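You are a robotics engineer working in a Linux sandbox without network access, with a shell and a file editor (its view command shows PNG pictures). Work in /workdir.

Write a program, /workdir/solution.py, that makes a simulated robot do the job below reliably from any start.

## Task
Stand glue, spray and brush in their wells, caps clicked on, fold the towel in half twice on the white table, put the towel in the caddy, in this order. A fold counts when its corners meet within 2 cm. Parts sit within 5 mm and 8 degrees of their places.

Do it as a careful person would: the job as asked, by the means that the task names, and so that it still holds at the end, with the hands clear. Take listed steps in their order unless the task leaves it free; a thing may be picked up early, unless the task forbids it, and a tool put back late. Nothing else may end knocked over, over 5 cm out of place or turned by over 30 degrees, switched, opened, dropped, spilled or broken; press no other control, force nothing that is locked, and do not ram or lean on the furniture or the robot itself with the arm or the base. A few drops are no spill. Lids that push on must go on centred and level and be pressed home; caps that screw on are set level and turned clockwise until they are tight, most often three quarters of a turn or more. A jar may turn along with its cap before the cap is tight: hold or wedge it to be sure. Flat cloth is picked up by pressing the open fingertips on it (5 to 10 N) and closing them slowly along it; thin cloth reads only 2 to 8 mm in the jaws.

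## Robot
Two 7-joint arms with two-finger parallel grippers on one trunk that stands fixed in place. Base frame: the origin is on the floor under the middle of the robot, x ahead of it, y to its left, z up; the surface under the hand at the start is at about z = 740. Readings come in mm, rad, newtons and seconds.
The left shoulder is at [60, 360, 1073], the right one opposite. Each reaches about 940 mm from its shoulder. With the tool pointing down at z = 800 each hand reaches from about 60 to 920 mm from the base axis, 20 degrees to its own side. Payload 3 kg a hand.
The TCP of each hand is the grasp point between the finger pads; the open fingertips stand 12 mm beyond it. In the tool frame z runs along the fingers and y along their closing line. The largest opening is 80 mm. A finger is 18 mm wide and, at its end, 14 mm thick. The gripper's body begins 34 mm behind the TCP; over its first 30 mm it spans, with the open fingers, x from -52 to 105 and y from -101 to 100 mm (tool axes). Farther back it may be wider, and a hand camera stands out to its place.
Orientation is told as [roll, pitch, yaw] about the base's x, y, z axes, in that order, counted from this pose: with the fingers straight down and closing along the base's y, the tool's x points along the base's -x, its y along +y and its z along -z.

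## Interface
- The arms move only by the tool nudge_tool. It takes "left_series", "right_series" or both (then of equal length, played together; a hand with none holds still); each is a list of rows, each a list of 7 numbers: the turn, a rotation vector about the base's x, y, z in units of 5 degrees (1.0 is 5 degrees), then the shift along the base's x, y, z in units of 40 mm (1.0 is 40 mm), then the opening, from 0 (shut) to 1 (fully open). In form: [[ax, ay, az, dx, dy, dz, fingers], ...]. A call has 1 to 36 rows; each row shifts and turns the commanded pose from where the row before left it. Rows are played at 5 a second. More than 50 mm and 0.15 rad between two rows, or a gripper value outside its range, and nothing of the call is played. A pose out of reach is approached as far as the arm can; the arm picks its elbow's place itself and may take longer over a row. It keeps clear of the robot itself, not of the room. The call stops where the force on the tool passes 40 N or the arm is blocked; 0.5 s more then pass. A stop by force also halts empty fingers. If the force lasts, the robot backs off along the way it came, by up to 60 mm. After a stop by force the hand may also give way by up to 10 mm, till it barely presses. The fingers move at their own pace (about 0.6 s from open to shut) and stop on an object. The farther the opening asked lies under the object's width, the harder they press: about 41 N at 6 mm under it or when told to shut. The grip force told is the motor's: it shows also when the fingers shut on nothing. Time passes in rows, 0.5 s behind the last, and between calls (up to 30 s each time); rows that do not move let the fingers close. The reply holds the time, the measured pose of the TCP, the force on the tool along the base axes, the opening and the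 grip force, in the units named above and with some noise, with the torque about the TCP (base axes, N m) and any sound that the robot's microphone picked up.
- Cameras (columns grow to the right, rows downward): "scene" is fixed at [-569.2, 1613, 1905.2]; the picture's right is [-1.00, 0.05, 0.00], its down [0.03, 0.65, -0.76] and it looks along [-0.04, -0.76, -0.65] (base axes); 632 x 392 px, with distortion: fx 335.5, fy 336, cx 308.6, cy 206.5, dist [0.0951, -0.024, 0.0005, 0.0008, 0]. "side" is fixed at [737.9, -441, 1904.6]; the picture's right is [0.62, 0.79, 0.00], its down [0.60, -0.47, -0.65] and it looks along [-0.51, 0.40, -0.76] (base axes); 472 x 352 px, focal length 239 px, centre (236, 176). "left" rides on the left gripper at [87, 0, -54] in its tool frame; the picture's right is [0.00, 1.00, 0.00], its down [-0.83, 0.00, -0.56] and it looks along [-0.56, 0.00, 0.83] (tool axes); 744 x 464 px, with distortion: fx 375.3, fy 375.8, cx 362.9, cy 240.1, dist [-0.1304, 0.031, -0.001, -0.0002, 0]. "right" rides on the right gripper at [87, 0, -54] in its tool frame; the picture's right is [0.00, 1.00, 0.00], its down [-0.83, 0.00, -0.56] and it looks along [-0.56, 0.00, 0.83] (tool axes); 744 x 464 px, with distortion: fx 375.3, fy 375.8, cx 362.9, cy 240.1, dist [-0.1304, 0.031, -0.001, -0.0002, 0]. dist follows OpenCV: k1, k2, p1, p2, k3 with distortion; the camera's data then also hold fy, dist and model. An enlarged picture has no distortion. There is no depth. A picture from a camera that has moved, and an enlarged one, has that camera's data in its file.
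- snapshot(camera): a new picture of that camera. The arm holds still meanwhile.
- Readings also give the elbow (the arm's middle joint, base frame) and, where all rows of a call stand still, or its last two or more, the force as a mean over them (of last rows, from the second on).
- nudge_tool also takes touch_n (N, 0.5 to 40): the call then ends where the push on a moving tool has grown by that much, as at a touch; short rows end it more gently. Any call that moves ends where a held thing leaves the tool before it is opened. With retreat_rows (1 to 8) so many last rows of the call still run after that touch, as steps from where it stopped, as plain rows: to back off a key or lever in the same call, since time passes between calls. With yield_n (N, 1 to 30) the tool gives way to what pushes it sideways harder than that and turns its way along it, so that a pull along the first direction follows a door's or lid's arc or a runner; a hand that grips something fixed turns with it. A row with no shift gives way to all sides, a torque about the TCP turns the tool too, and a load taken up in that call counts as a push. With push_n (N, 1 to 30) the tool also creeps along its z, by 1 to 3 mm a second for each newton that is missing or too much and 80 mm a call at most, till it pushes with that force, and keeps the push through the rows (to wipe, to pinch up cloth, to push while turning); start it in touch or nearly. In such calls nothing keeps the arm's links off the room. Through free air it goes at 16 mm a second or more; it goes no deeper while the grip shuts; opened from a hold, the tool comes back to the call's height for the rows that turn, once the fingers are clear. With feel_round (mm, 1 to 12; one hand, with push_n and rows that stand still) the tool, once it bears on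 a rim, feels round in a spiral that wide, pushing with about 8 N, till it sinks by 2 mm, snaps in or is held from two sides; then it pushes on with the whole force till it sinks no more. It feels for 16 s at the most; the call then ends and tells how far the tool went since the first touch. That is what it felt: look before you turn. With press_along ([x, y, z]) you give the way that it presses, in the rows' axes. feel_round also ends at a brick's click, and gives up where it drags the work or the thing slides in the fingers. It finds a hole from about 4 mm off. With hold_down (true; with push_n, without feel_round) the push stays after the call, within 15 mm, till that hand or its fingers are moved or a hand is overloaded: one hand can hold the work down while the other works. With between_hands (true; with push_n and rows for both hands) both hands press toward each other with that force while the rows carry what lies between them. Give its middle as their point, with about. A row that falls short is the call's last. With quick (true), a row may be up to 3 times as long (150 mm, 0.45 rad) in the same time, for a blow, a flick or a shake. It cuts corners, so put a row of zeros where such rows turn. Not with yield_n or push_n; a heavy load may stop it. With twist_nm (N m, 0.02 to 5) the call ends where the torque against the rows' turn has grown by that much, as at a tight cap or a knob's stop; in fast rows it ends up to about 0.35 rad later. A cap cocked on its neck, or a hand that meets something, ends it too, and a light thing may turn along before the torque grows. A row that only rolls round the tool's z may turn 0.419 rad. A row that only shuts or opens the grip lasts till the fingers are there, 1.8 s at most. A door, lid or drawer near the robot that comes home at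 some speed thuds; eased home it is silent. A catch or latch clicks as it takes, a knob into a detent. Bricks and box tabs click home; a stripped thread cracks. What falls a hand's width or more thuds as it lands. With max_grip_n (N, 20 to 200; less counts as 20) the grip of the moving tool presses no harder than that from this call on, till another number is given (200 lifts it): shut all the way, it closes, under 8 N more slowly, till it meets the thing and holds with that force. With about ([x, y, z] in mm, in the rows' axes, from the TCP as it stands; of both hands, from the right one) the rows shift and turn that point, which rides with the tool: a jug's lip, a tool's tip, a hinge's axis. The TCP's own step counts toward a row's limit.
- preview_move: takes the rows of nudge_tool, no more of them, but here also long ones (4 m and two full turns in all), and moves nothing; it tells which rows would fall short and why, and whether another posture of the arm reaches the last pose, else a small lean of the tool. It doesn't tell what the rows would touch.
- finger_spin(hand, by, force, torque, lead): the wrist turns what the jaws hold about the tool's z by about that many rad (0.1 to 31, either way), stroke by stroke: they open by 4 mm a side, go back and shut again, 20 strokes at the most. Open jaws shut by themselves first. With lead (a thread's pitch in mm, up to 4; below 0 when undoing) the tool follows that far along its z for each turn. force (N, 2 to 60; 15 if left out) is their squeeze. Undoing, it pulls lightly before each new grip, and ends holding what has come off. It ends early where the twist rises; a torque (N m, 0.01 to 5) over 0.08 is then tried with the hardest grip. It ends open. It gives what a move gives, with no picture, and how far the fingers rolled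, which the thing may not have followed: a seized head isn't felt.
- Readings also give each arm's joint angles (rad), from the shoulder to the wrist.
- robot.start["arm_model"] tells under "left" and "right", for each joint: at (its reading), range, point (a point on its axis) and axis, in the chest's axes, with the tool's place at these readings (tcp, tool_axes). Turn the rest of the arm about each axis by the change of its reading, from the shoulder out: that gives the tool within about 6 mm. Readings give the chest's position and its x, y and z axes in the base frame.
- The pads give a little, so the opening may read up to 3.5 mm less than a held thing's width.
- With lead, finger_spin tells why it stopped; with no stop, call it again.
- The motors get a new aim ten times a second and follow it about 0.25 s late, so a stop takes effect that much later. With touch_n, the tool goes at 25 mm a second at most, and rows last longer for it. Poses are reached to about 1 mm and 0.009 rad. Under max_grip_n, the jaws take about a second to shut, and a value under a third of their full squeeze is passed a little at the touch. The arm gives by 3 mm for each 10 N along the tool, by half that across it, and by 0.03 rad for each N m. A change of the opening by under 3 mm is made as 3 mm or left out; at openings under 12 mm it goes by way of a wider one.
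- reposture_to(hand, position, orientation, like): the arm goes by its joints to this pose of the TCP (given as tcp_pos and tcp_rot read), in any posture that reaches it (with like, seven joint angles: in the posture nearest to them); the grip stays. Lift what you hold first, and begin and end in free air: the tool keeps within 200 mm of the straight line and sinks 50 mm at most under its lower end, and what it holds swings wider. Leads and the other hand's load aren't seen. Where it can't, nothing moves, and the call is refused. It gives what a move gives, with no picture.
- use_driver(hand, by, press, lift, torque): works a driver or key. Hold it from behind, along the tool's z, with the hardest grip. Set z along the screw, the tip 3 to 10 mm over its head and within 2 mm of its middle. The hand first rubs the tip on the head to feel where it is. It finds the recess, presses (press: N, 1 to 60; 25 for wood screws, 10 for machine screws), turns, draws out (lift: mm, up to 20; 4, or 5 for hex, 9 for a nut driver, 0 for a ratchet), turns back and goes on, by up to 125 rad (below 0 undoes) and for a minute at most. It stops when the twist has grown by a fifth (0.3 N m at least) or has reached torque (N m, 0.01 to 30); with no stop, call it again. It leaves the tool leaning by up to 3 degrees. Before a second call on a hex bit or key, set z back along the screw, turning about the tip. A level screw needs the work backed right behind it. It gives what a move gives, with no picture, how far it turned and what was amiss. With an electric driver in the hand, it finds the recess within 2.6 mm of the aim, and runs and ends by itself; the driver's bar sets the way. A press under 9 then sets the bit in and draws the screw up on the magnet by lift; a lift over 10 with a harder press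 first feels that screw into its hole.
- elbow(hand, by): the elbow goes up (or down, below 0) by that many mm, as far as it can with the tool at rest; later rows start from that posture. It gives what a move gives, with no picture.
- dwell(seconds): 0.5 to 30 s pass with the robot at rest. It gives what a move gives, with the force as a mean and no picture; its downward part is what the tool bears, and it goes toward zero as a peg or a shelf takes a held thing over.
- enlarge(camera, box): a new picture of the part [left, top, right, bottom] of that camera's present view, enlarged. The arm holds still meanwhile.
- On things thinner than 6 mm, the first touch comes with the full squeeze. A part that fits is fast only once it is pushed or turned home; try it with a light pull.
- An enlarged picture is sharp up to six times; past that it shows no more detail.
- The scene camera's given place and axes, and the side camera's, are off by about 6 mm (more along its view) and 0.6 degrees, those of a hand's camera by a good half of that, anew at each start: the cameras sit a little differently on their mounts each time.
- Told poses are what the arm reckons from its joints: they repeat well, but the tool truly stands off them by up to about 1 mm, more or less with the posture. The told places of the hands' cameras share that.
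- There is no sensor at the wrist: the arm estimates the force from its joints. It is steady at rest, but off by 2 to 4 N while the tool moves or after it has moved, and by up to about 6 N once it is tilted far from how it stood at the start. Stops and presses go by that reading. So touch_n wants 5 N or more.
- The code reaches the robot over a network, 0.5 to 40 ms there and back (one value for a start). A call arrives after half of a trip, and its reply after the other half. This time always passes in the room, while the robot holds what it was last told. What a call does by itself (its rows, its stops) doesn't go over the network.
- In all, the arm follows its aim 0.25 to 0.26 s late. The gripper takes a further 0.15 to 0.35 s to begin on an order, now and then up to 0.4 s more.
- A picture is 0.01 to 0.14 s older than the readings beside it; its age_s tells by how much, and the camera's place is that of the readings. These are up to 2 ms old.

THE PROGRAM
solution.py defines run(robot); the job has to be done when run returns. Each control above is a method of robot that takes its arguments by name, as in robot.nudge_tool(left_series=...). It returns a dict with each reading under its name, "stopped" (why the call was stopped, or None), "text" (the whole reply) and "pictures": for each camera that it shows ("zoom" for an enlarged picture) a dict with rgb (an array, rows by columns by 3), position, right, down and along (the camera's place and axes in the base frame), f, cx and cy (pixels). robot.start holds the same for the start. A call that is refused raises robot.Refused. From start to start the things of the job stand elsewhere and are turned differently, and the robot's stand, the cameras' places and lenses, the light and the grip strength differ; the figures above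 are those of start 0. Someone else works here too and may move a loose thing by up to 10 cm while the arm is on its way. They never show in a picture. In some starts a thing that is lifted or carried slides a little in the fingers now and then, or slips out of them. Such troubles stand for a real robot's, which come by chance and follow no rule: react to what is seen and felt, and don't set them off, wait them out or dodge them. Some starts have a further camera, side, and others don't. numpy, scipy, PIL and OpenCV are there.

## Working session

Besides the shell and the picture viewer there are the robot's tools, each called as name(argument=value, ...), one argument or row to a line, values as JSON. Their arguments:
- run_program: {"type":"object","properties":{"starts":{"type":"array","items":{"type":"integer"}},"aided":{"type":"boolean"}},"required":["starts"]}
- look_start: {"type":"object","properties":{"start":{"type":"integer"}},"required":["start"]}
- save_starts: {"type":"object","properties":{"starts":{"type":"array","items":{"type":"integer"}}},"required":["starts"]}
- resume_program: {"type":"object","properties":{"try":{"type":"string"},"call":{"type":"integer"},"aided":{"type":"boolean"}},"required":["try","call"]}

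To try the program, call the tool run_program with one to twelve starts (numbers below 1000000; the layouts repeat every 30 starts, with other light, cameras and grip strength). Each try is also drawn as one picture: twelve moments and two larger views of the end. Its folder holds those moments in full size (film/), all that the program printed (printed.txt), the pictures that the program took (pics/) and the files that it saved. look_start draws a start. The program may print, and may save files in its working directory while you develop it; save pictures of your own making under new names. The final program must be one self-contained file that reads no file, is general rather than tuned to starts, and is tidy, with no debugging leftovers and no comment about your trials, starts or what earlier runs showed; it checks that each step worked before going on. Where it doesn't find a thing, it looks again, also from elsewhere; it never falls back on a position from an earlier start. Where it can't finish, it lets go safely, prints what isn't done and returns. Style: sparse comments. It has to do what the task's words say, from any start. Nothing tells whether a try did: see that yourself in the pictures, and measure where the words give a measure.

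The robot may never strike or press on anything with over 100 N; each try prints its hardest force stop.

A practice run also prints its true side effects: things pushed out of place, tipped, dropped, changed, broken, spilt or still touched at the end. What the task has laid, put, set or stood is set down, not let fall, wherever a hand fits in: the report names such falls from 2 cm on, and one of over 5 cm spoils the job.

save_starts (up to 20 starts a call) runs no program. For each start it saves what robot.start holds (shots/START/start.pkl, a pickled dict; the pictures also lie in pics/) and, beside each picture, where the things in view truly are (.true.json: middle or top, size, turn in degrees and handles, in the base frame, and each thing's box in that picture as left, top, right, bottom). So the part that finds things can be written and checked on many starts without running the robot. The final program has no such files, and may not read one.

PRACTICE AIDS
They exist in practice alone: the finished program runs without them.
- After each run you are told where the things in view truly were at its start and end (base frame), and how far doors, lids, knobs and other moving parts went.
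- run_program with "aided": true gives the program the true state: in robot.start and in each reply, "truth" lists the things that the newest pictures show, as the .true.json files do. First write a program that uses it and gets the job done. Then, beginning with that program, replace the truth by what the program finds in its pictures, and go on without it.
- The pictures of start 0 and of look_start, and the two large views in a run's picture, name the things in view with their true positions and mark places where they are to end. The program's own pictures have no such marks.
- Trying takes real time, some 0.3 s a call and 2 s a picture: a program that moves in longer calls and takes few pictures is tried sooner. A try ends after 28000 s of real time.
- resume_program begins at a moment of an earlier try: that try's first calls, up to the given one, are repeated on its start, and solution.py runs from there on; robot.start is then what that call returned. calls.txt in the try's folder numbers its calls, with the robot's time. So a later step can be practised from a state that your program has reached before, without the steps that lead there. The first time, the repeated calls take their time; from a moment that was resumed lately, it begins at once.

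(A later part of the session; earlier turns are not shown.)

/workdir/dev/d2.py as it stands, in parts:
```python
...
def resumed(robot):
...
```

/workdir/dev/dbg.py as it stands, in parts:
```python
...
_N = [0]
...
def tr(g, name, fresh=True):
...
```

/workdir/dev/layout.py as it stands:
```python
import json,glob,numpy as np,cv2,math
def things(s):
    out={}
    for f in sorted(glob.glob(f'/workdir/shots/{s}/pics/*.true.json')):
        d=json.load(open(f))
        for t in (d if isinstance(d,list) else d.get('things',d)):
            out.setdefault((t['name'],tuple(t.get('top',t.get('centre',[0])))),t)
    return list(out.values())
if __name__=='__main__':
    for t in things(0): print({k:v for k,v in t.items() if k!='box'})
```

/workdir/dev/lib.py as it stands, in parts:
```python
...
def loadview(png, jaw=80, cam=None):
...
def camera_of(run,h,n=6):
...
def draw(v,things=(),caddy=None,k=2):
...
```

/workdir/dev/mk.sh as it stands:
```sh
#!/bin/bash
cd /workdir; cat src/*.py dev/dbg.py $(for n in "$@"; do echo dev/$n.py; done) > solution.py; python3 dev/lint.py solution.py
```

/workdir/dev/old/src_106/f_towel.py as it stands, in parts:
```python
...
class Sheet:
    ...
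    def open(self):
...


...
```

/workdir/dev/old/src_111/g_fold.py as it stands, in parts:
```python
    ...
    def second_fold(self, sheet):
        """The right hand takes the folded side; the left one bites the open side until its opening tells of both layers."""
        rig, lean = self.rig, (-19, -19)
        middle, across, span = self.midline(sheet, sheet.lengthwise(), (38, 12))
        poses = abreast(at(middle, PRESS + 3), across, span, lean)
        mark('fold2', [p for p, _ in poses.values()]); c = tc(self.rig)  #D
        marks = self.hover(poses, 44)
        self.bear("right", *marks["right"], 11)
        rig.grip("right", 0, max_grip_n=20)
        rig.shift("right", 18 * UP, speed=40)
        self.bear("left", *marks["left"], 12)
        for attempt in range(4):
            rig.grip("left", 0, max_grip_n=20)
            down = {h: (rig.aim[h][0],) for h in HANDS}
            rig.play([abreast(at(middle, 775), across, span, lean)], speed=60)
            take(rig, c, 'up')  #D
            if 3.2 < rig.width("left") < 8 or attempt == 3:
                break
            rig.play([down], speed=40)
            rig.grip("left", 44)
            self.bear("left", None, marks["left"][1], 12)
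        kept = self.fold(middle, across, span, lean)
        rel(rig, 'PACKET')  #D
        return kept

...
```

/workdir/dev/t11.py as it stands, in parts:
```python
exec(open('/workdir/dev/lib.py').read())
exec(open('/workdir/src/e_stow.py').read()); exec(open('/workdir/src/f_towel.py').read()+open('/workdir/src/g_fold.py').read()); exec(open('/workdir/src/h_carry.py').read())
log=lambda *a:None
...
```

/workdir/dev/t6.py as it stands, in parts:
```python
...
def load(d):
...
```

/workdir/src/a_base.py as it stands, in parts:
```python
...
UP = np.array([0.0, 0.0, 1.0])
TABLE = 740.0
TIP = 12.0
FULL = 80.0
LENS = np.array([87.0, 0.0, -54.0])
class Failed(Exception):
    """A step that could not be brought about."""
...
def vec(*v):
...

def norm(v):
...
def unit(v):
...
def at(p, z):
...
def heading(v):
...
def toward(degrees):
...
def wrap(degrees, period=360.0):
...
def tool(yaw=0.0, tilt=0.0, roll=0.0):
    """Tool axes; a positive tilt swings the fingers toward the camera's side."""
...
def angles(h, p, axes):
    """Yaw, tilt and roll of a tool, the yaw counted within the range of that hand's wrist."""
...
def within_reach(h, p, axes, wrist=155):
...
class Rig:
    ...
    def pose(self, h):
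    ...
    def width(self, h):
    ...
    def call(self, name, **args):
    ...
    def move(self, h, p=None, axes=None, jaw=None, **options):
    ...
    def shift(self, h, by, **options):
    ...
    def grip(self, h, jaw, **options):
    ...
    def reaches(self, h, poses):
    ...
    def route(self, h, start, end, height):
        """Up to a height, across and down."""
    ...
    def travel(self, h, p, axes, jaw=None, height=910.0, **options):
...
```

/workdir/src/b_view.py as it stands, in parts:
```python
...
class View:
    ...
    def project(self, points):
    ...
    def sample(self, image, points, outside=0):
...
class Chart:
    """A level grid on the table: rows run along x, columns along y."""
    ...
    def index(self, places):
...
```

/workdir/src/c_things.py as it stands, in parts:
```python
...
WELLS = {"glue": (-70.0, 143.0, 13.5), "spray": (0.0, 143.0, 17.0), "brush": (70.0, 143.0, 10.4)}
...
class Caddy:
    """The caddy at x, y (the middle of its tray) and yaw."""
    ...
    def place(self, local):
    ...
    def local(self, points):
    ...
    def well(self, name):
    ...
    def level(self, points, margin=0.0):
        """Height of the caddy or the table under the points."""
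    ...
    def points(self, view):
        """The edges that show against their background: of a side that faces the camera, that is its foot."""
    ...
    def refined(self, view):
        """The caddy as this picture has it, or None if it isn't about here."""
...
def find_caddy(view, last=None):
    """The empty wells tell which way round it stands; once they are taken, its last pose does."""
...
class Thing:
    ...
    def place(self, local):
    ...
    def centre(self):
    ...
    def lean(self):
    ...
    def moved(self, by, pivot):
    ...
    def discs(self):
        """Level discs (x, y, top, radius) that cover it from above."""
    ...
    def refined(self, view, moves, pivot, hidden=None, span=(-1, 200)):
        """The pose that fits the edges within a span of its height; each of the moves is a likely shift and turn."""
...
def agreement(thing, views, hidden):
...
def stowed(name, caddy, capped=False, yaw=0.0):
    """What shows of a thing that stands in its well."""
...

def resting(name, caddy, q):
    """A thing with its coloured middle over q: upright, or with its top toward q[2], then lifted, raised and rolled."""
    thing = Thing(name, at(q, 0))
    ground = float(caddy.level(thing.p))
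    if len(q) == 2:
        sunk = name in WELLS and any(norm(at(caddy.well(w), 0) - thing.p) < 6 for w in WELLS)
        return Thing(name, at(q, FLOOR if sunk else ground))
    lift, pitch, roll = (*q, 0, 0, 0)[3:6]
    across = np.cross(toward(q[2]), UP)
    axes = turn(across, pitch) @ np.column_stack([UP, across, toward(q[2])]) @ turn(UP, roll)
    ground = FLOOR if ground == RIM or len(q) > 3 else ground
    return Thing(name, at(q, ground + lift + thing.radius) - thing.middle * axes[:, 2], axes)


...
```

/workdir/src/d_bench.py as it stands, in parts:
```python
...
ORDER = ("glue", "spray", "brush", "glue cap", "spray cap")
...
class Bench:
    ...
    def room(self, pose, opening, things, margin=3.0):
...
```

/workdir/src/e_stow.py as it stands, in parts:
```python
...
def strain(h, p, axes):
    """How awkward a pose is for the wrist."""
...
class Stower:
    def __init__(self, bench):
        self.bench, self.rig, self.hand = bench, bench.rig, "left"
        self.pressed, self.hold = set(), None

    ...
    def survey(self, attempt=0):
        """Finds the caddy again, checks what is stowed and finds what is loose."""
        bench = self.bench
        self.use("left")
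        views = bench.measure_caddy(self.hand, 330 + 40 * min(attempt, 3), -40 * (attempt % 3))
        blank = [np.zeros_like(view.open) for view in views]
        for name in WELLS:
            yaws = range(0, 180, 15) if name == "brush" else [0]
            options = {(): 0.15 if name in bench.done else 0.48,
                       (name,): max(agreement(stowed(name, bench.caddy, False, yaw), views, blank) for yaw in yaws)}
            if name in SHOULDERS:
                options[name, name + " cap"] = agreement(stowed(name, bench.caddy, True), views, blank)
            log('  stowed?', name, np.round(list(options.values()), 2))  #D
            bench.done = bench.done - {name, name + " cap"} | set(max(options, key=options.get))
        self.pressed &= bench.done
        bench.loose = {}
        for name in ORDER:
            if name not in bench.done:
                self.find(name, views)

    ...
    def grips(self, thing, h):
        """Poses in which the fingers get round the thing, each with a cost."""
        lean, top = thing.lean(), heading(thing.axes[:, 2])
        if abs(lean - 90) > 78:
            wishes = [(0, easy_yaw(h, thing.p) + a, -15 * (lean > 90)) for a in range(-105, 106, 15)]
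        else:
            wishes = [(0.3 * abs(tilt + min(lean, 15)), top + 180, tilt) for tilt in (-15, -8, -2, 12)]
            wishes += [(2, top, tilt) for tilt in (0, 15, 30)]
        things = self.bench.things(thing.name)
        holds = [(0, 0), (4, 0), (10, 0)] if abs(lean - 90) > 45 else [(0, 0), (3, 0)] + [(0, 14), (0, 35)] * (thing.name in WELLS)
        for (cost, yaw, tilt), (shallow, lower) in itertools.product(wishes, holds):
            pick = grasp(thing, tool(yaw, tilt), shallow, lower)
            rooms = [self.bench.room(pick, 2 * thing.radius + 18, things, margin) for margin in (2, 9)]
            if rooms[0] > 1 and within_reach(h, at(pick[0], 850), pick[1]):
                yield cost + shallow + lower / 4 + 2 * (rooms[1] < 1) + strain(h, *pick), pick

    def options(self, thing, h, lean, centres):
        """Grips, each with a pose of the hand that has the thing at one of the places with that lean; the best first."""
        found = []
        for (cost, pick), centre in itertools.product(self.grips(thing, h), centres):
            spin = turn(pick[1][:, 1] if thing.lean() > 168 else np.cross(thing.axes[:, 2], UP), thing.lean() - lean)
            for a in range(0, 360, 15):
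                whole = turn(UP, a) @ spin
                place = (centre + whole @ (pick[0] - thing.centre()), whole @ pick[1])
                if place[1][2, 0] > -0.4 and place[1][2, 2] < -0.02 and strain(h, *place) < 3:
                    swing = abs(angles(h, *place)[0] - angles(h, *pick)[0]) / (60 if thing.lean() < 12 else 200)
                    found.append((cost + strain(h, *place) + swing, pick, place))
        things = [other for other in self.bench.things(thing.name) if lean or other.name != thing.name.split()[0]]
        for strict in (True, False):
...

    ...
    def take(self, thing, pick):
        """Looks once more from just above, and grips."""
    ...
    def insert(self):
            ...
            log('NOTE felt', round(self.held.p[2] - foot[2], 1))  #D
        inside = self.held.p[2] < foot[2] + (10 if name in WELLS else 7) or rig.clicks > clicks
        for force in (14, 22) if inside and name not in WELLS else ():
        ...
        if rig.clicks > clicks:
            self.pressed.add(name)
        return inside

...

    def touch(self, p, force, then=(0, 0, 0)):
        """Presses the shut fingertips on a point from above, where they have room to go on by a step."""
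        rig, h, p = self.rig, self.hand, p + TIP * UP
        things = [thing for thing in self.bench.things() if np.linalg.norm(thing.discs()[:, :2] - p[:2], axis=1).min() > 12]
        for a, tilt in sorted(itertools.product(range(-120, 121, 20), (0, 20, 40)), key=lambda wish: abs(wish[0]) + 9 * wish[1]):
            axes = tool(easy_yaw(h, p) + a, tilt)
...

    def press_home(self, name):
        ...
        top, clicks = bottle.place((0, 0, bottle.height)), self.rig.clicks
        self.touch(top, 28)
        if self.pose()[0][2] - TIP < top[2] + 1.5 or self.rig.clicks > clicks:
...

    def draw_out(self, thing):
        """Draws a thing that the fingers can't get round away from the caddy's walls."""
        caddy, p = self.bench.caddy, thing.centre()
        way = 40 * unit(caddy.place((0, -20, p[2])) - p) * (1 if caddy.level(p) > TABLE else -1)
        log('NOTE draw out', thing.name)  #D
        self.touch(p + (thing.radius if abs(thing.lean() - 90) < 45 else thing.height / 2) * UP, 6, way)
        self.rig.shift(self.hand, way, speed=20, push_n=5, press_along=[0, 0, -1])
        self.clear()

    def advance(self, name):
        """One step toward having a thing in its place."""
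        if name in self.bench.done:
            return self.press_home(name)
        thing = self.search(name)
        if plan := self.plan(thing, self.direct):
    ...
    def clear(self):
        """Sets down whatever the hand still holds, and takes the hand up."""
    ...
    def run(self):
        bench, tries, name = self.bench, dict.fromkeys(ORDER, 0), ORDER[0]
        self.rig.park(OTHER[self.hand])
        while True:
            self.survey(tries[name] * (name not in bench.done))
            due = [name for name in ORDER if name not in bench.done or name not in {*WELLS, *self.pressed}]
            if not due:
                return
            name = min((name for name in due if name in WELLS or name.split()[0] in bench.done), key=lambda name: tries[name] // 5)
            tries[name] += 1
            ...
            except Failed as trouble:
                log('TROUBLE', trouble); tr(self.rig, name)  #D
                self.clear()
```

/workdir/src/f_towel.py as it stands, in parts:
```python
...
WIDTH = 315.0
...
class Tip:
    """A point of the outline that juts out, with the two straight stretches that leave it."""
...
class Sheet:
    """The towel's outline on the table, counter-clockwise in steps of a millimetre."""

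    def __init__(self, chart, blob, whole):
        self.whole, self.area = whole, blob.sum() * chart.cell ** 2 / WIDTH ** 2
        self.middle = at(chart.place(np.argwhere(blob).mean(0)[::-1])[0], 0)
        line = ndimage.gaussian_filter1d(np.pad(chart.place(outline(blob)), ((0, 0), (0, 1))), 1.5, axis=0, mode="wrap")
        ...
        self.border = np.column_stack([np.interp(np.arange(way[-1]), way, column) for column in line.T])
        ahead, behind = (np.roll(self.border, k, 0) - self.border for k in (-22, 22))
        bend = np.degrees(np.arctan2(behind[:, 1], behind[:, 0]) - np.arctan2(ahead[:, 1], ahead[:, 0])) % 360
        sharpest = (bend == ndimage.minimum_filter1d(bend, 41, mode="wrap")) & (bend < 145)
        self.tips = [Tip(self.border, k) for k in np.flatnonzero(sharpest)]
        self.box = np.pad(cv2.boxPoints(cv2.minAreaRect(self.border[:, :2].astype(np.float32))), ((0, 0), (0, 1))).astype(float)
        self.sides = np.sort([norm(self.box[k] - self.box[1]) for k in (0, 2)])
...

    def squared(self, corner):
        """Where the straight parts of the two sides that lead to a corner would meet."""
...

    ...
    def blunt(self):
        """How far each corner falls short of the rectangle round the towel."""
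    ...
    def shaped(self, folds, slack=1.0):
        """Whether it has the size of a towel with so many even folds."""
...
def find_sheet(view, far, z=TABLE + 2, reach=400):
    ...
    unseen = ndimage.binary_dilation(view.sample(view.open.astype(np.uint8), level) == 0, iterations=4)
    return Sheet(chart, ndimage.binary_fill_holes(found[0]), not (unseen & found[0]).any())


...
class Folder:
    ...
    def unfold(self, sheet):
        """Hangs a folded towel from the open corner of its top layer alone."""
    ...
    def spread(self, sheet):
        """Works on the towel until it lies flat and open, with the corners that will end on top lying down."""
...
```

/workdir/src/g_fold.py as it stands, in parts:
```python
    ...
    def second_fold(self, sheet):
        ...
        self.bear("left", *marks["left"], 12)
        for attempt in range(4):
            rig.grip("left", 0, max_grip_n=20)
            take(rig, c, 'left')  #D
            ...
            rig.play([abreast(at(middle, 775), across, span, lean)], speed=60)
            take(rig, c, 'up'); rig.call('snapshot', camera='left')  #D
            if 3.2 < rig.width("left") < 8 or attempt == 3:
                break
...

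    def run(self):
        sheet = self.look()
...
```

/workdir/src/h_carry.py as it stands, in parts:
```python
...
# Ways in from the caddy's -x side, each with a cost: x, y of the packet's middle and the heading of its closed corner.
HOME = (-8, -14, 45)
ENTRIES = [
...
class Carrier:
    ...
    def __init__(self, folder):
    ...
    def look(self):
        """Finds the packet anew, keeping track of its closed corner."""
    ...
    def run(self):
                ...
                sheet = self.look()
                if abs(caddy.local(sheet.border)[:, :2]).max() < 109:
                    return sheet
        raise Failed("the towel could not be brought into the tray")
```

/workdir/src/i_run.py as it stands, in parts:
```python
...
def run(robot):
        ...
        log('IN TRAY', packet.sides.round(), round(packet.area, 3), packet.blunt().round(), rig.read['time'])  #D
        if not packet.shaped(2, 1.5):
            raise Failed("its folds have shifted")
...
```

```bash
cd /workdir; cat > dev/t16.py <<'E'
exec(open('/workdir/dev/lib.py').read())
import os
import builtins
log=lambda *a:None
def leaning(caddy):
    for yaw,way in itertools.product((0,90),range(0,360,45)):
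        t=stowed('brush',caddy,False,caddy.pose[2]+yaw)
        yield t.moved(np.r_[0,0,0,math.radians(11)*np.cross(UP,toward(caddy.pose[2]+way))],t.p+14*UP)
for run in sorted(glob.glob('runs/113_*')):
    L=open(run+'/log.txt').read().split('\n')
    cam=camera_of(run,'left')
    # pictures of the left camera at survey height
    F=[f for f in sorted(glob.glob(run+'/pics/*_left.png'),key=lambda f:int(os.path.basename(f).split('_')[0])) if 1030<json.load(open(f[:-4]+'.json'))['position'][2]<1125]
    cad=[re.findall(r'[-\d.]+',l)[2:5] for l in L if l.startswith('  caddy')]
    n=0
    for a,b in zip(F,F[1:]):
        if int(os.path.basename(b).split('_')[0])-int(os.path.basename(a).split('_')[0])>6: continue
        V=[loadview(f,80,cam) for f in (a,b)]
        c=find_caddy(V[0],Caddy([float(x) for x in cad[1]]))
        if not c: continue
        fits=[c.refined(v) for v in V]; fits=[f.pose for f in fits if f]
        if not fits: continue
        c=Caddy(np.mean(fits,0)); bl=[np.zeros_like(v.open) for v in V]
        up=max(agreement(stowed('brush',c,False,y),V,bl) for y in range(0,180,15))
        if up<-0.5: continue
        le=max(agreement(t,V,bl) for t in leaning(c))
        print(run[5:],os.path.basename(a),round(up,2),round(le,2)); n+=1
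        if n>=3: break
E
timeout 560 python3 dev/t16.py
```

```text
113_start42 435_left.png 0.74 0.45
113_start42 613_left.png 0.75 0.45
113_start44 129_left.png 0.02 0.73
113_start44 294_left.png 0.59 0.06
113_start44 327_left.png 0.62 0.07
113_start45 125_left.png 0.68 0.28
113_start45 158_left.png 0.68 0.37
113_start45 192_left.png 0.68 0.35
113_start46 129_left.png 0.68 0.37
113_start46 154_left.png 0.63 0.27
113_start46 186_left.png 0.68 0.37
113_start47 124_left.png 0.07 0.46
113_start47 329_left.png -0.02 0.54
113_start47 362_left.png -0.01 0.54
113_start48 326_left.png 0.51 0.05
113_start48 427_left.png 0.51 0.07
113_start48 460_left.png 0.5 0.06
113_start49 125_left.png 0.59 0.33
113_start49 159_left.png 0.59 0.33
113_start49 191_left.png 0.57 0.31
113_start50 129_left.png 0.7 0.34
113_start50 163_left.png 0.69 0.33
113_start50 197_left.png 0.7 0.34
113_start51 125_left.png 0.71 0.4
113_start51 159_left.png 0.72 0.41
113_start51 193_left.png 0.72 0.41
113_start52 125_left.png 0.63 0.11
113_start52 158_left.png 0.63 0.11
113_start52 190_left.png 0.63 0.1
113_start53 126_left.png 0.71 0.24
113_start53 160_left.png 0.72 0.24
113_start53 185_left.png 0.66 0.33
```

```bash
cd /workdir; cp -r src dev/old/src_113; python3 - <<'E'
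import re
def sub(f,a,b,n=1):
    s=open(f).read(); assert s.count(a)>=1,(f,a); open(f,'w').write(s.replace(a,b,n))
c='src/c_things.py'
sub(c,'''def resting(name, caddy, q):''','''def brush_poses(caddy):
    """The ways in which the brush can be in its well: upright, or fallen against a side."""
    poses = [stowed("brush", caddy, False, yaw) for yaw in range(0, 180, 15)]
    for yaw, way in itertools.product((0, 90), range(0, 360, 45)):
        fall = math.radians(11) * np.cross(UP, toward(caddy.pose[2] + way))
        poses.append(stowed("brush", caddy, False, caddy.pose[2] + yaw).moved(np.r_[0, 0, 0, fall], caddy.well("brush") + 14 * UP))
    return poses


def resting(name, caddy, q):''')
e='src/e_stow.py'
sub(e,'self.pressed, self.hold = set(), None','self.seated, self.hold, self.brush = set(), None, None')
sub(e,'''        for name in WELLS:
            yaws = range(0, 180, 15) if name == "brush" else [0]
            options = {(): 0.15 if name in bench.done else 0.48,
                       (name,): max(agreement(stowed(name, bench.caddy, False, yaw), views, blank) for yaw in yaws)}
''','''        self.brush = max(brush_poses(bench.caddy), key=lambda pose: agreement(pose, views, blank))
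        for name in WELLS:
            options = {(): 0.15 if name in bench.done else 0.42,
                       (name,): agreement(self.brush if name == "brush" else stowed(name, bench.caddy), views, blank)}
''')
sub(e,'''        self.pressed &= bench.done
''','''        self.seated = bench.done & {*self.seated, *WELLS} - ({"brush"} if self.brush.lean() > 5 else set())
''')
sub(e,'''            rooms = [self.bench.room(pick, 2 * thing.radius + 18, things, margin) for margin in (2, 9)]
            if rooms[0] > 1 and within_reach(h, at(pick[0], 850), pick[1]):
                yield cost + shallow + lower / 4 + 2 * (rooms[1] < 1) + strain(h, *pick), pick''','''            rooms = [self.bench.room(pick, 2 * thing.radius + more, things, margin) for more, margin in ((18, 2), (4, 2), (18, 9))]
            if min(rooms[:2]) > 1 and within_reach(h, at(pick[0], 850), pick[1]):
                yield cost + shallow + lower / 4 + 2 * (rooms[2] < 1) + strain(h, *pick), pick''')
sub(e,'''                if place[1][2, 0] > -0.4 and place[1][2, 2] < -0.02 and strain(h, *place) < 3:
                    swing = abs(angles(h, *place)[0] - angles(h, *pick)[0]) / (60 if thing.lean() < 12 else 200)
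                    found.append((cost + strain(h, *place) + swing, pick, place))''','''                # The brush's square handle jams in its well unless it is square to the caddy.
                askew = abs(wrap(heading(place[1][:, 1]) - self.bench.caddy.pose[2], 90)) * (thing.name == "brush" and not lean)
                if place[1][2, 0] > -0.4 and place[1][2, 2] < -0.02 and strain(h, *place) < 3 and askew < 25:
                    swing = abs(angles(h, *place)[0] - angles(h, *pick)[0]) / (60 if thing.lean() < 12 else 200)
                    found.append((cost + strain(h, *place) + swing + max(askew - 7, 0) / 3, pick, place))''')
sub(e,'(10 if name in WELLS else 7)','(19 if name in WELLS else 7)')
sub(e,'''            self.pressed.add(name)
        return inside''','''            self.seated.add(name)
        return inside''')
sub(e,'''            self.pressed.add(name)
        log('NOTE pressed', self.rig.clicks - clicks, name in self.pressed)  #D''','''            self.seated.add(name)
        log('NOTE pressed', self.rig.clicks - clicks, name in self.seated)  #D''')
sub(e,'''    def draw_out(self, thing):
        """Draws a thing that the fingers can't get round away from the caddy's walls."""
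        caddy, p = self.bench.caddy, thing.centre()
        way = 40 * unit(caddy.place((0, -20, p[2])) - p) * (1 if caddy.level(p) > TABLE else -1)
        log('NOTE draw out', thing.name)  #D
        self.touch(p + (thing.radius if abs(thing.lean() - 90) < 45 else thing.height / 2) * UP, 6, way)
        self.rig.shift(self.hand, way, speed=20, push_n=5, press_along=[0, 0, -1])
        self.clear()

    def advance(self, name):
        """One step toward having a thing in its place."""
        if name in self.bench.done:
            return self.press_home(name)
''','''    def draw(self, p, way, force):
        """Draws a thing along by a fingertip on its top."""
        self.touch(p, force + 1, way)
        self.rig.shift(self.hand, way, speed=20, push_n=force, press_along=[0, 0, -1])
        self.clear()

    def draw_out(self, thing):
        """Draws a thing that the fingers can't get round away from the caddy's walls."""
        caddy, p = self.bench.caddy, thing.centre()
        way = 40 * unit(caddy.place((0, -20, p[2])) - p) * (1 if caddy.level(p) > TABLE else -1)
        log('NOTE draw out', thing.name)  #D
        self.draw(p + (thing.radius if abs(thing.lean() - 90) < 45 else thing.height / 2) * UP, way, 5)

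    def right_brush(self):
        top = self.brush.place((0, 0, self.brush.height))
        log('NOTE right brush', top.round()); tr(self.rig, 'brush')  #D
        self.draw(top, at(self.brush.p - top, 0), 4)
        tr(self.rig, 'brush')  #D

    def advance(self, name):
        """One step toward having a thing in its place."""
        if name in self.bench.done:
            return self.right_brush() if name == "brush" else self.press_home(name)
''')
sub(e,'''        bench, tries, name = self.bench, dict.fromkeys(ORDER, 0), ORDER[0]
''','''        bench, name = self.bench, ORDER[0]
        tries, snags = dict.fromkeys(ORDER, 0), dict.fromkeys(ORDER, 0)
''')
sub(e,'''            due = [name for name in ORDER if name not in bench.done or name not in {*WELLS, *self.pressed}]
''','''            due = [name for name in ORDER if name not in self.seated]
''')
sub(e,'''key=lambda name: tries[name] // 5)''','''key=lambda name: snags[name] // 2)''')
sub(e,'''                log('TROUBLE', trouble); tr(self.rig, name)  #D
''','''                log('TROUBLE', trouble); tr(self.rig, name)  #D
                snags[name] += 1
''')
f='src/f_towel.py'
sub(f,'''    def __init__(self, chart, blob, whole):
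        self.whole, self.area = whole, blob.sum() * chart.cell ** 2 / WIDTH ** 2
''','''    def __init__(self, view, chart, blob, whole):
        self.view, self.whole, self.area = view, whole, blob.sum() * chart.cell ** 2 / WIDTH ** 2
''')
sub(f,'''        ahead, behind = (np.roll(self.border, k, 0) - self.border for k in (-22, 22))
        bend = np.degrees(np.arctan2(behind[:, 1], behind[:, 0]) - np.arctan2(ahead[:, 1], ahead[:, 0])) % 360
        sharpest = (bend == ndimage.minimum_filter1d(bend, 41, mode="wrap")) & (bend < 145)
        self.tips = [Tip(self.border, k) for k in np.flatnonzero(sharpest)]
''','''        self.tips = [Tip(self.border, k) for k in self.bends(22, 145)]
''')
sub(f,'''    def squared(self, corner):''','''    def bends(self, arm, angle):
        """Where the outline, taken over arms of that length, juts out with less than that angle."""
        ahead, behind = (np.roll(self.border, k, 0) - self.border for k in (-arm, arm))
        bend = np.degrees(np.arctan2(behind[:, 1], behind[:, 0]) - np.arctan2(ahead[:, 1], ahead[:, 0])) % 360
        return np.flatnonzero((bend == ndimage.minimum_filter1d(bend, 2 * arm - 3, mode="wrap")) & (bend < angle))

    def ragged(self, corner):
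        """How far apart the corners of the layers are that show near a corner."""
        tips = [p for p in self.border[self.bends(4, 152)] if norm(p - corner) < 70]
        return max((norm(a - b) for a, b in itertools.combinations(tips, 2)), default=0.0)

    def creased(self, corner):
        """The steepest shading on the cloth near a corner."""
        chart = Chart(corner[:2] - 90, corner[:2] + 90, 1.0)
        light = cv2.GaussianBlur(np.log(self.view.sample(self.view.image, chart.points(TABLE + 5)).mean(2) + 0.02), (0, 0), 1.5)
        cloth = cv2.fillPoly(np.zeros(light.shape, np.uint8), [chart.index(self.border)[:, ::-1].astype(np.int32)], 1)
        return np.percentile(np.hypot(*np.gradient(light))[ndimage.distance_transform_edt(cloth) > 9], 99)

    def grazing(self, out):
        """How far the outline goes in a direction, and how far the ray that grazes it there runs for each mm that it falls."""
        reach = (self.border @ out).max()
        return vec(reach, (reach - self.view.eye @ out) / (self.view.eye[2] - TABLE - 2))

    def squared(self, corner):''')
sub(f,'return Sheet(chart, ndimage','return Sheet(view, chart, ndimage')
g='src/g_fold.py'
sub(g,'''        for attempt in range(4):
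            rig.grip("left", 0, max_grip_n=20)''','''        for attempt in range(3):
            rig.grip("left", 0, max_grip_n=20)''')
sub(g,"""take(rig, c, 'up'); rig.call('snapshot', camera='left')  #D""","""take(rig, c, 'up')  #D""")
sub(g,'if 3.2 < rig.width("left") < 8 or attempt == 3:','if rig.width("left") > 2.65 or attempt == 2:')
s=open(g).read(); i=s.index('    def run(self):')
s=s[:i]+'''    def rise(self, packet, corner):
        """The height of the packet's open corner, from a second, low view of it."""
        out = unit(corner - packet.middle)
        axes = tool(heading(out), -12)
        pose = at(corner - 330 * out, TABLE + 145) - axes @ LENS, axes
        if self.rig.reaches("right", self.rig.route("right", self.rig.aim["right"], pose, 900)):
            self.rig.travel("right", *pose, FULL, height=900)
            seen = find_sheet(self.rig.look("right"), self.bench.far, reach=520)
            if seen:
                further, flatter = seen.grazing(out) - packet.grazing(out)
                return 2 + further / flatter
        log('NOTE no rise view')  #D
        return 0.0

    def even(self, packet, slack):
        """Whether the layers end together at the packet's open corner, and lie down there."""
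        corner = min(packet.box, key=lambda p: p @ vec(1, -1, 0))
        u = packet.view.project(at(corner + 15 * unit(packet.middle - corner), TABLE + 5)); self.rig.call('enlarge', camera='right', box=[int(u[0] - 80), int(u[1] - 50), int(u[0] + 80), int(u[1] + 50)])  #D
        log('EVEN', packet.sides.round(1), round(packet.ragged(corner)), round(100 * packet.creased(corner), 1))  #D
        if packet.sides.sum() > 328 + slack or packet.ragged(corner) > 14 + slack or packet.creased(corner) > 0.04 + slack / 200:
            return False
        rise = self.rise(packet, corner)
        log('EVEN rise', round(rise, 1))  #D
        return rise < 19 + slack

    def run(self):
        sheet = self.look()
        for attempt in range(6):
            sheet = self.spread(sheet)
            log('FLAT at call', _N[0], self.rig.read['time'])  #D
            for folds, fold in enumerate((self.first_fold, self.second_fold), 1):
                kept = fold(sheet)
                sheet = self.look(420)
                log('FOLDED', folds, 'at call', _N[0], kept, sheet.shaped(folds), sheet.sides.round(), round(sheet.area, 3), sheet.blunt().round())  #D
                if not (kept and sheet.shaped(folds)):
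                    break
            else:
                if self.even(sheet, attempt):
                    return
            if sheet.shaped(folds, 4) and self.unfold(sheet):
                sheet = self.look()
        raise Failed("the towel could not be folded evenly")
'''
open(g,'w').write(s)
h='src/h_carry.py'
sub(h,'HOME = (-8, -14, 45)','HOME = (-7, -19, 45)')
sub(h,'''                if abs(caddy.local(sheet.border)[:, :2]).max() < 109:
''','''                if abs(caddy.local(at(self.state, 0))[:2]).max() < 28:
''')
sub('src/i_run.py','packet.shaped(2, 1.5)','packet.shaped(2, 1.5)')
E
cat dev/dbg.py | head -70; sed -n '/def run/,$p' src/e_stow.py
```

```text
import time as _time, pickle as _pickle
def log(*a):
    with open('log.txt', 'a') as f: print(*a, file=f)
_call = Rig.call
_N = [0]
LAST = {}
def _dbg_call(self, name, **args):
    t = _time.time()
    L = _call(self, name, **args)
    _N[0] += 1
    if L.get('truth'):
        LAST.update({t_['name'] + ('T' if 'top' in t_ else ''): t_ for t_ in L['truth']})
    s = '#%d %s w%.1f' % (_N[0], name, _time.time() - t)
    if 'time' in L:
        s += ' t%.1f' % L['time']
        for h in HANDS:
            if h + '_series' in args or args.get('hand') == h or name == 'dwell':
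                s += ' | %s %s r%s F%s w%.1f g%.0f' % (h[0].upper(), L[h + '_tcp_pos'], np.round(np.degrees(L[h + '_tcp_rot'])).astype(int).tolist(), L[h + '_wrist_force'], L[h + '_gripper_width'], L[h + '_grip_force'])
                if abs(L[h + '_joint angles'][2]) > 0.9: s += ' J%s E%d' % (np.round(L[h + '_joint angles'][:3], 1).tolist(), L[h + '_elbow'][1])
        known = ('stops so far', 'time', 'left_', 'right_', 'chest', 'left joints allow', 'right joints allow')
        extra = [l for l in L['text'].split('\n') if not l.startswith(known)]
        if 'out of reach' in L['text']: s += ' elbows %s %s joints %s %s' % (L['left_elbow'], L['right_elbow'], L['left_joint angles'], L['right_joint angles'])
        if extra: s += ' !! ' + ' / '.join(extra)
    elif name == 'preview_move':
        s += ' ' + L['text']
    else:
        s += ' ' + str(args)
    log(s)
    return L
Rig.call = _dbg_call
def corners(rig, cam='scene', fresh=True):
    if fresh: rig.call('snapshot', camera=cam)
    t = LAST.get('towel')
    if t is None: return None
    log('   own', [[int(v) for v in c] for c in t['own_corners']], 'open', t.get('lies_open'), 'top', t.get('top_z'), {k: v for k, v in t.items() if k not in ('own_corners', 'lies_open', 'top_z', 'name', 'corners', 'centre')})
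    return np.array(t['own_corners'])
TN = {'glue': 'glue stick', 'spray': 'bed spray', 'brush': 'nozzle brush'}
def tr(g, name, fresh=True):
    if 'truth' not in g.robot.start: return
    if fresh: g.call('snapshot', camera='side' if 'side' in g.robot.start['pictures'] else 'scene')
    t = LAST.get(TN.get(name, name)); c = LAST.get('caddyT')
    if t and c: log('   TRUE', name, t['centre'], 'tilt', t.get('tilt'), 'yaw', t.get('yaw'), '| caddy', c['top'], c['yaw'])
def show(v, things, caddy, tag):
    k = 2; im = cv2.resize(v.rgb, None, fx=k, fy=k, interpolation=cv2.INTER_CUBIC)
    for t in things:
        if t is None: continue
        pts, _ = t.contour(v)
        for p in v.project(t.place(pts)): cv2.circle(im, (int((p[0] + .5) * k), int((p[1] + .5) * k)), 1, (255, 255, 0), -1)
    if caddy:
        for p in v.project(caddy.points(v)): cv2.circle(im, (int((p[0] + .5) * k), int((p[1] + .5) * k)), 1, (0, 255, 0), -1)
    cv2.imwrite('dbg_%03d_%s.jpg' % (_N[0], tag), im[..., ::-1])
def cmp(g, thing, well=False):
    if 'truth' not in g.robot.start: return
    g.call('snapshot', camera='scene'); t = LAST.get(TN.get(thing.name, thing.name))
    if t: log('   ERR', thing.name, (thing.place((0, 0, (thing.height + thing.parts[0][1][:, 2].min()) / 2)) - t['centre']).round(1), 'lean', round(thing.lean(), 1), 'true', t.get('tilt'), t.get('up', ''))
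    def run(self):
        bench, name = self.bench, ORDER[0]
        tries, snags = dict.fromkeys(ORDER, 0), dict.fromkeys(ORDER, 0)
        self.rig.park(OTHER[self.hand])
        while True:
            self.survey(tries[name] * (name not in bench.done))
            due = [name for name in ORDER if name not in self.seated]
            if not due:
                return
            name = min((name for name in due if name in WELLS or name.split()[0] in bench.done), key=lambda name: snags[name] // 2)
            tries[name] += 1
            if tries[name] > 10:
                raise Failed(f"the {name} could not be put in place")
            log('=== ', name)  #D
            try:
                self.advance(name)
            except Failed as trouble:
                log('TROUBLE', trouble); tr(self.rig, name)  #D
                snags[name] += 1
                self.clear()
```

```bash
cd /workdir; python3 - <<'E'
def sub(f,a,b,n=1):
    s=open(f).read(); assert s.count(a)>=1,(f,a); open(f,'w').write(s.replace(a,b,n))
e='src/e_stow.py'
sub(e,'''    def touch(self, p, force, then=(0, 0, 0)):
        """Presses the shut fingertips on a point from above, where they have room to go on by a step."""
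        rig, h, p = self.rig, self.hand, p + TIP * UP
        things = [thing for thing in self.bench.things() if np.linalg.norm(thing.discs()[:, :2] - p[:2], axis=1).min() > 12]
''','''    def touch(self, thing, p, force, then=(0, 0, 0)):
        """Presses the shut fingertips on a point of a thing from above, where they have room to go on by a step."""
        rig, h, p, things = self.rig, self.hand, p + TIP * UP, self.bench.things(thing.name)
''')
sub(e,'self.touch(top, 28)','self.touch(bottle, top, 28)')
sub(e,'''    def draw(self, p, way, force):
        """Draws a thing along by a fingertip on its top."""
        self.touch(p, force + 1, way)''','''    def draw(self, thing, p, way, force):
        """Draws a thing along by a fingertip on its top."""
        self.touch(thing, p, force + 1, way)''')
sub(e,'self.draw(p + (thing','self.draw(thing, p + (thing')
sub(e,'self.draw(top, at(','self.draw(self.brush, top, at(')
E
cat > dev/rs.py <<'E'
def run(robot):
    try:
        g, b = resumed(robot); b.done = {'glue', 'spray'}
        g.move('left', at(g.aim['left'][0], 910), speed=100); g.grip('left', FULL)
        s = Stower(b); s.survey()
        for _ in range(3):
            if 'brush' in s.seated: break
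            s.advance('brush'); s.survey()
        log('DONE', s.seated)
    except Exception:
        import traceback; log('CRASH', traceback.format_exc()[-600:].replace('\n', ' | '))
E
bash dev/mk.sh d2 rs
```

```text
NO ATTR held setter 979
```

resume_program(
  try="113_start47",
  call=106,
  aided=true,
)

```text
start 47: the program ran to its end; ended at 135 s after 27 calls; force stops 0; side effects: none; picture: runs/114_start47/film.png
truly, at the start (base frame, mm): glue stick middle [558.0, 129.0, 786.0], turned 156.0 degrees; bed spray middle [669.0, 79.0, 792.0], turned 156.0 degrees; nozzle brush middle [664.0, 211.0, 752.0], turned -114.0 degrees; glue cap middle [694.0, 133.0, 757.0], turned 156.0 degrees; spray cap middle [583.0, 184.0, 760.0], turned 156.0 degrees; towel middle [550.0, -275.0, 766.0], its own corners [[497.0, -282.0, 744.0], [554.0, -375.0, 748.0], [475.0, -305.0, 762.0], [602.0, -170.0, 741.0]], 19% lying open; white table top [746.0, -283.0, 740.0], turned -90.0 degrees; caddy top [637.0, 154.0, 744.0], turned 156.0 degrees; caddy middle [625.0, 126.0, 756.0], turned 156.0 degrees; fan carrier middle [736.0, 539.0, 764.0], turned 0.0 degrees
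truly, at the end (base frame, mm): glue stick middle [641.0, -6.0, 786.0], turned 156.0 degrees; bed spray middle [579.0, 23.0, 792.0], turned 156.0 degrees; nozzle brush middle [513.0, 51.0, 795.0], turned 156.0 degrees; glue cap middle [694.0, 133.0, 757.0], turned 156.0 degrees; spray cap middle [583.0, 184.0, 760.0], turned 156.0 degrees; towel middle [550.0, -275.0, 766.0], its own corners [[497.0, -282.0, 744.0], [554.0, -375.0, 748.0], [475.0, -305.0, 762.0], [602.0, -170.0, 741.0]], 19% lying open; white table top [746.0, -283.0, 740.0], turned -90.0 degrees; caddy top [637.0, 154.0, 744.0], turned 156.0 degrees; caddy middle [625.0, 126.0, 756.0], turned 156.0 degrees; folded teal t-shirt middle [561.0, -741.0, 771.0], turned -89.0 degrees; folded teal t-shirt middle [570.0, -737.0, 750.0], turned -91.0 degrees
```

```bash
cd /workdir; cut -c1-260 runs/114_start47/log.txt | grep -v "agree\|hollow\|found\|preview\|dwell"
```

```text
#2 snapshot w0.7 {'camera': 'scene'}
#3 nudge_tool w0.5 t110.0 | L [508.2, 43.4, 910.5] r[0, 76, -115] F[0.0, 0.2, -0.5] w0.0 g18
#4 nudge_tool w0.9 t111.5 | L [508.2, 43.4, 910.5] r[0, 76, -115] F[-0.1, 0.5, -0.3] w80.1 g0
#6 nudge_tool w2.6 t115.8 | L [558.5, 116.8, 1013.0] r[0, 0, 0] F[-1.1, 0.1, -0.2] w80.1 g0
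#8 snapshot w0.8 {'camera': 'left'}
#10 nudge_tool w1.5 t119.5 | L [604.7, 176.1, 1012.9] r[0, 0, -75] F[-1.1, -0.8, 0.4] w80.1 g0
#12 snapshot w0.9 {'camera': 'left'}
  caddy 80 107 [639.7 150.3 155.4]
  caddy 86 99 [638.2 152.6 154.8]
  stowed? glue [ 0.15  0.7  -0.42]
  stowed? spray [ 0.15  0.65 -0.52]
  stowed? brush [0.42 0.56]
NOTE right brush [522.  67. 845.]
#13 snapshot w1.2 {'camera': 'scene'}
   TRUE brush [517.0, 59.0, 796.0] tilt 11 yaw 156.0 | caddy [637.0, 154.0, 744.0] 156.0
#15 nudge_tool w1.2 t123.6 | L [522.5, 65.8, 878.4] r[0, 0, -52] F[-0.9, -0.8, 0.7] w0.0 g17
#16 nudge_tool w1.6 t125.8 | L [522.7, 65.3, 859.7] r[0, 0, -52] F[-0.7, -0.2, 1.5] w0.0 g17 !! stopped in row 8 (left hand): the force on the tool changed by as much as was asked; the commanded pose now lies on the row's line, as far along as the tool got
#17 nudge_tool w1.5 t127.3 | L [514.1, 47.3, 859.1] r[0, 0, -52] F[1.1, 1.4, 2.8] w0.0 g17
#18 nudge_tool w0.9 t128.4 | L [513.6, 47.6, 909.7] r[0, 0, -52] F[-0.8, 0.2, -0.3] w0.0 g17
#19 snapshot w0.9 {'camera': 'scene'}
   TRUE brush [513.0, 51.0, 795.0] tilt 0 yaw 156.0 | caddy [637.0, 154.0, 744.0] 156.0
#21 nudge_tool w1.3 t130.7 | L [560.2, 115.9, 1010.6] r[0, 0, 0] F[-1.5, -1.0, -0.9] w79.6 g0
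#23 snapshot w0.7 {'camera': 'left'}
#25 nudge_tool w1.3 t134.2 | L [606.1, 174.7, 1010.6] r[0, 0, -75] F[-1.3, -1.2, 0.6] w79.6 g0
#27 snapshot w0.9 {'camera': 'left'}
  caddy 80 106 [639.4 150.4 155.3]
  caddy 85 99 [638.  152.5 154.9]
  stowed? glue [ 0.15  0.71 -0.41]
  stowed? spray [ 0.15  0.64 -0.52]
  stowed? brush [0.15 0.47]
DONE {'spray', 'glue', 'brush'}
```

```bash
cd /workdir; bash dev/mk.sh d2 full
```

```text
NO ATTR held setter 979
```

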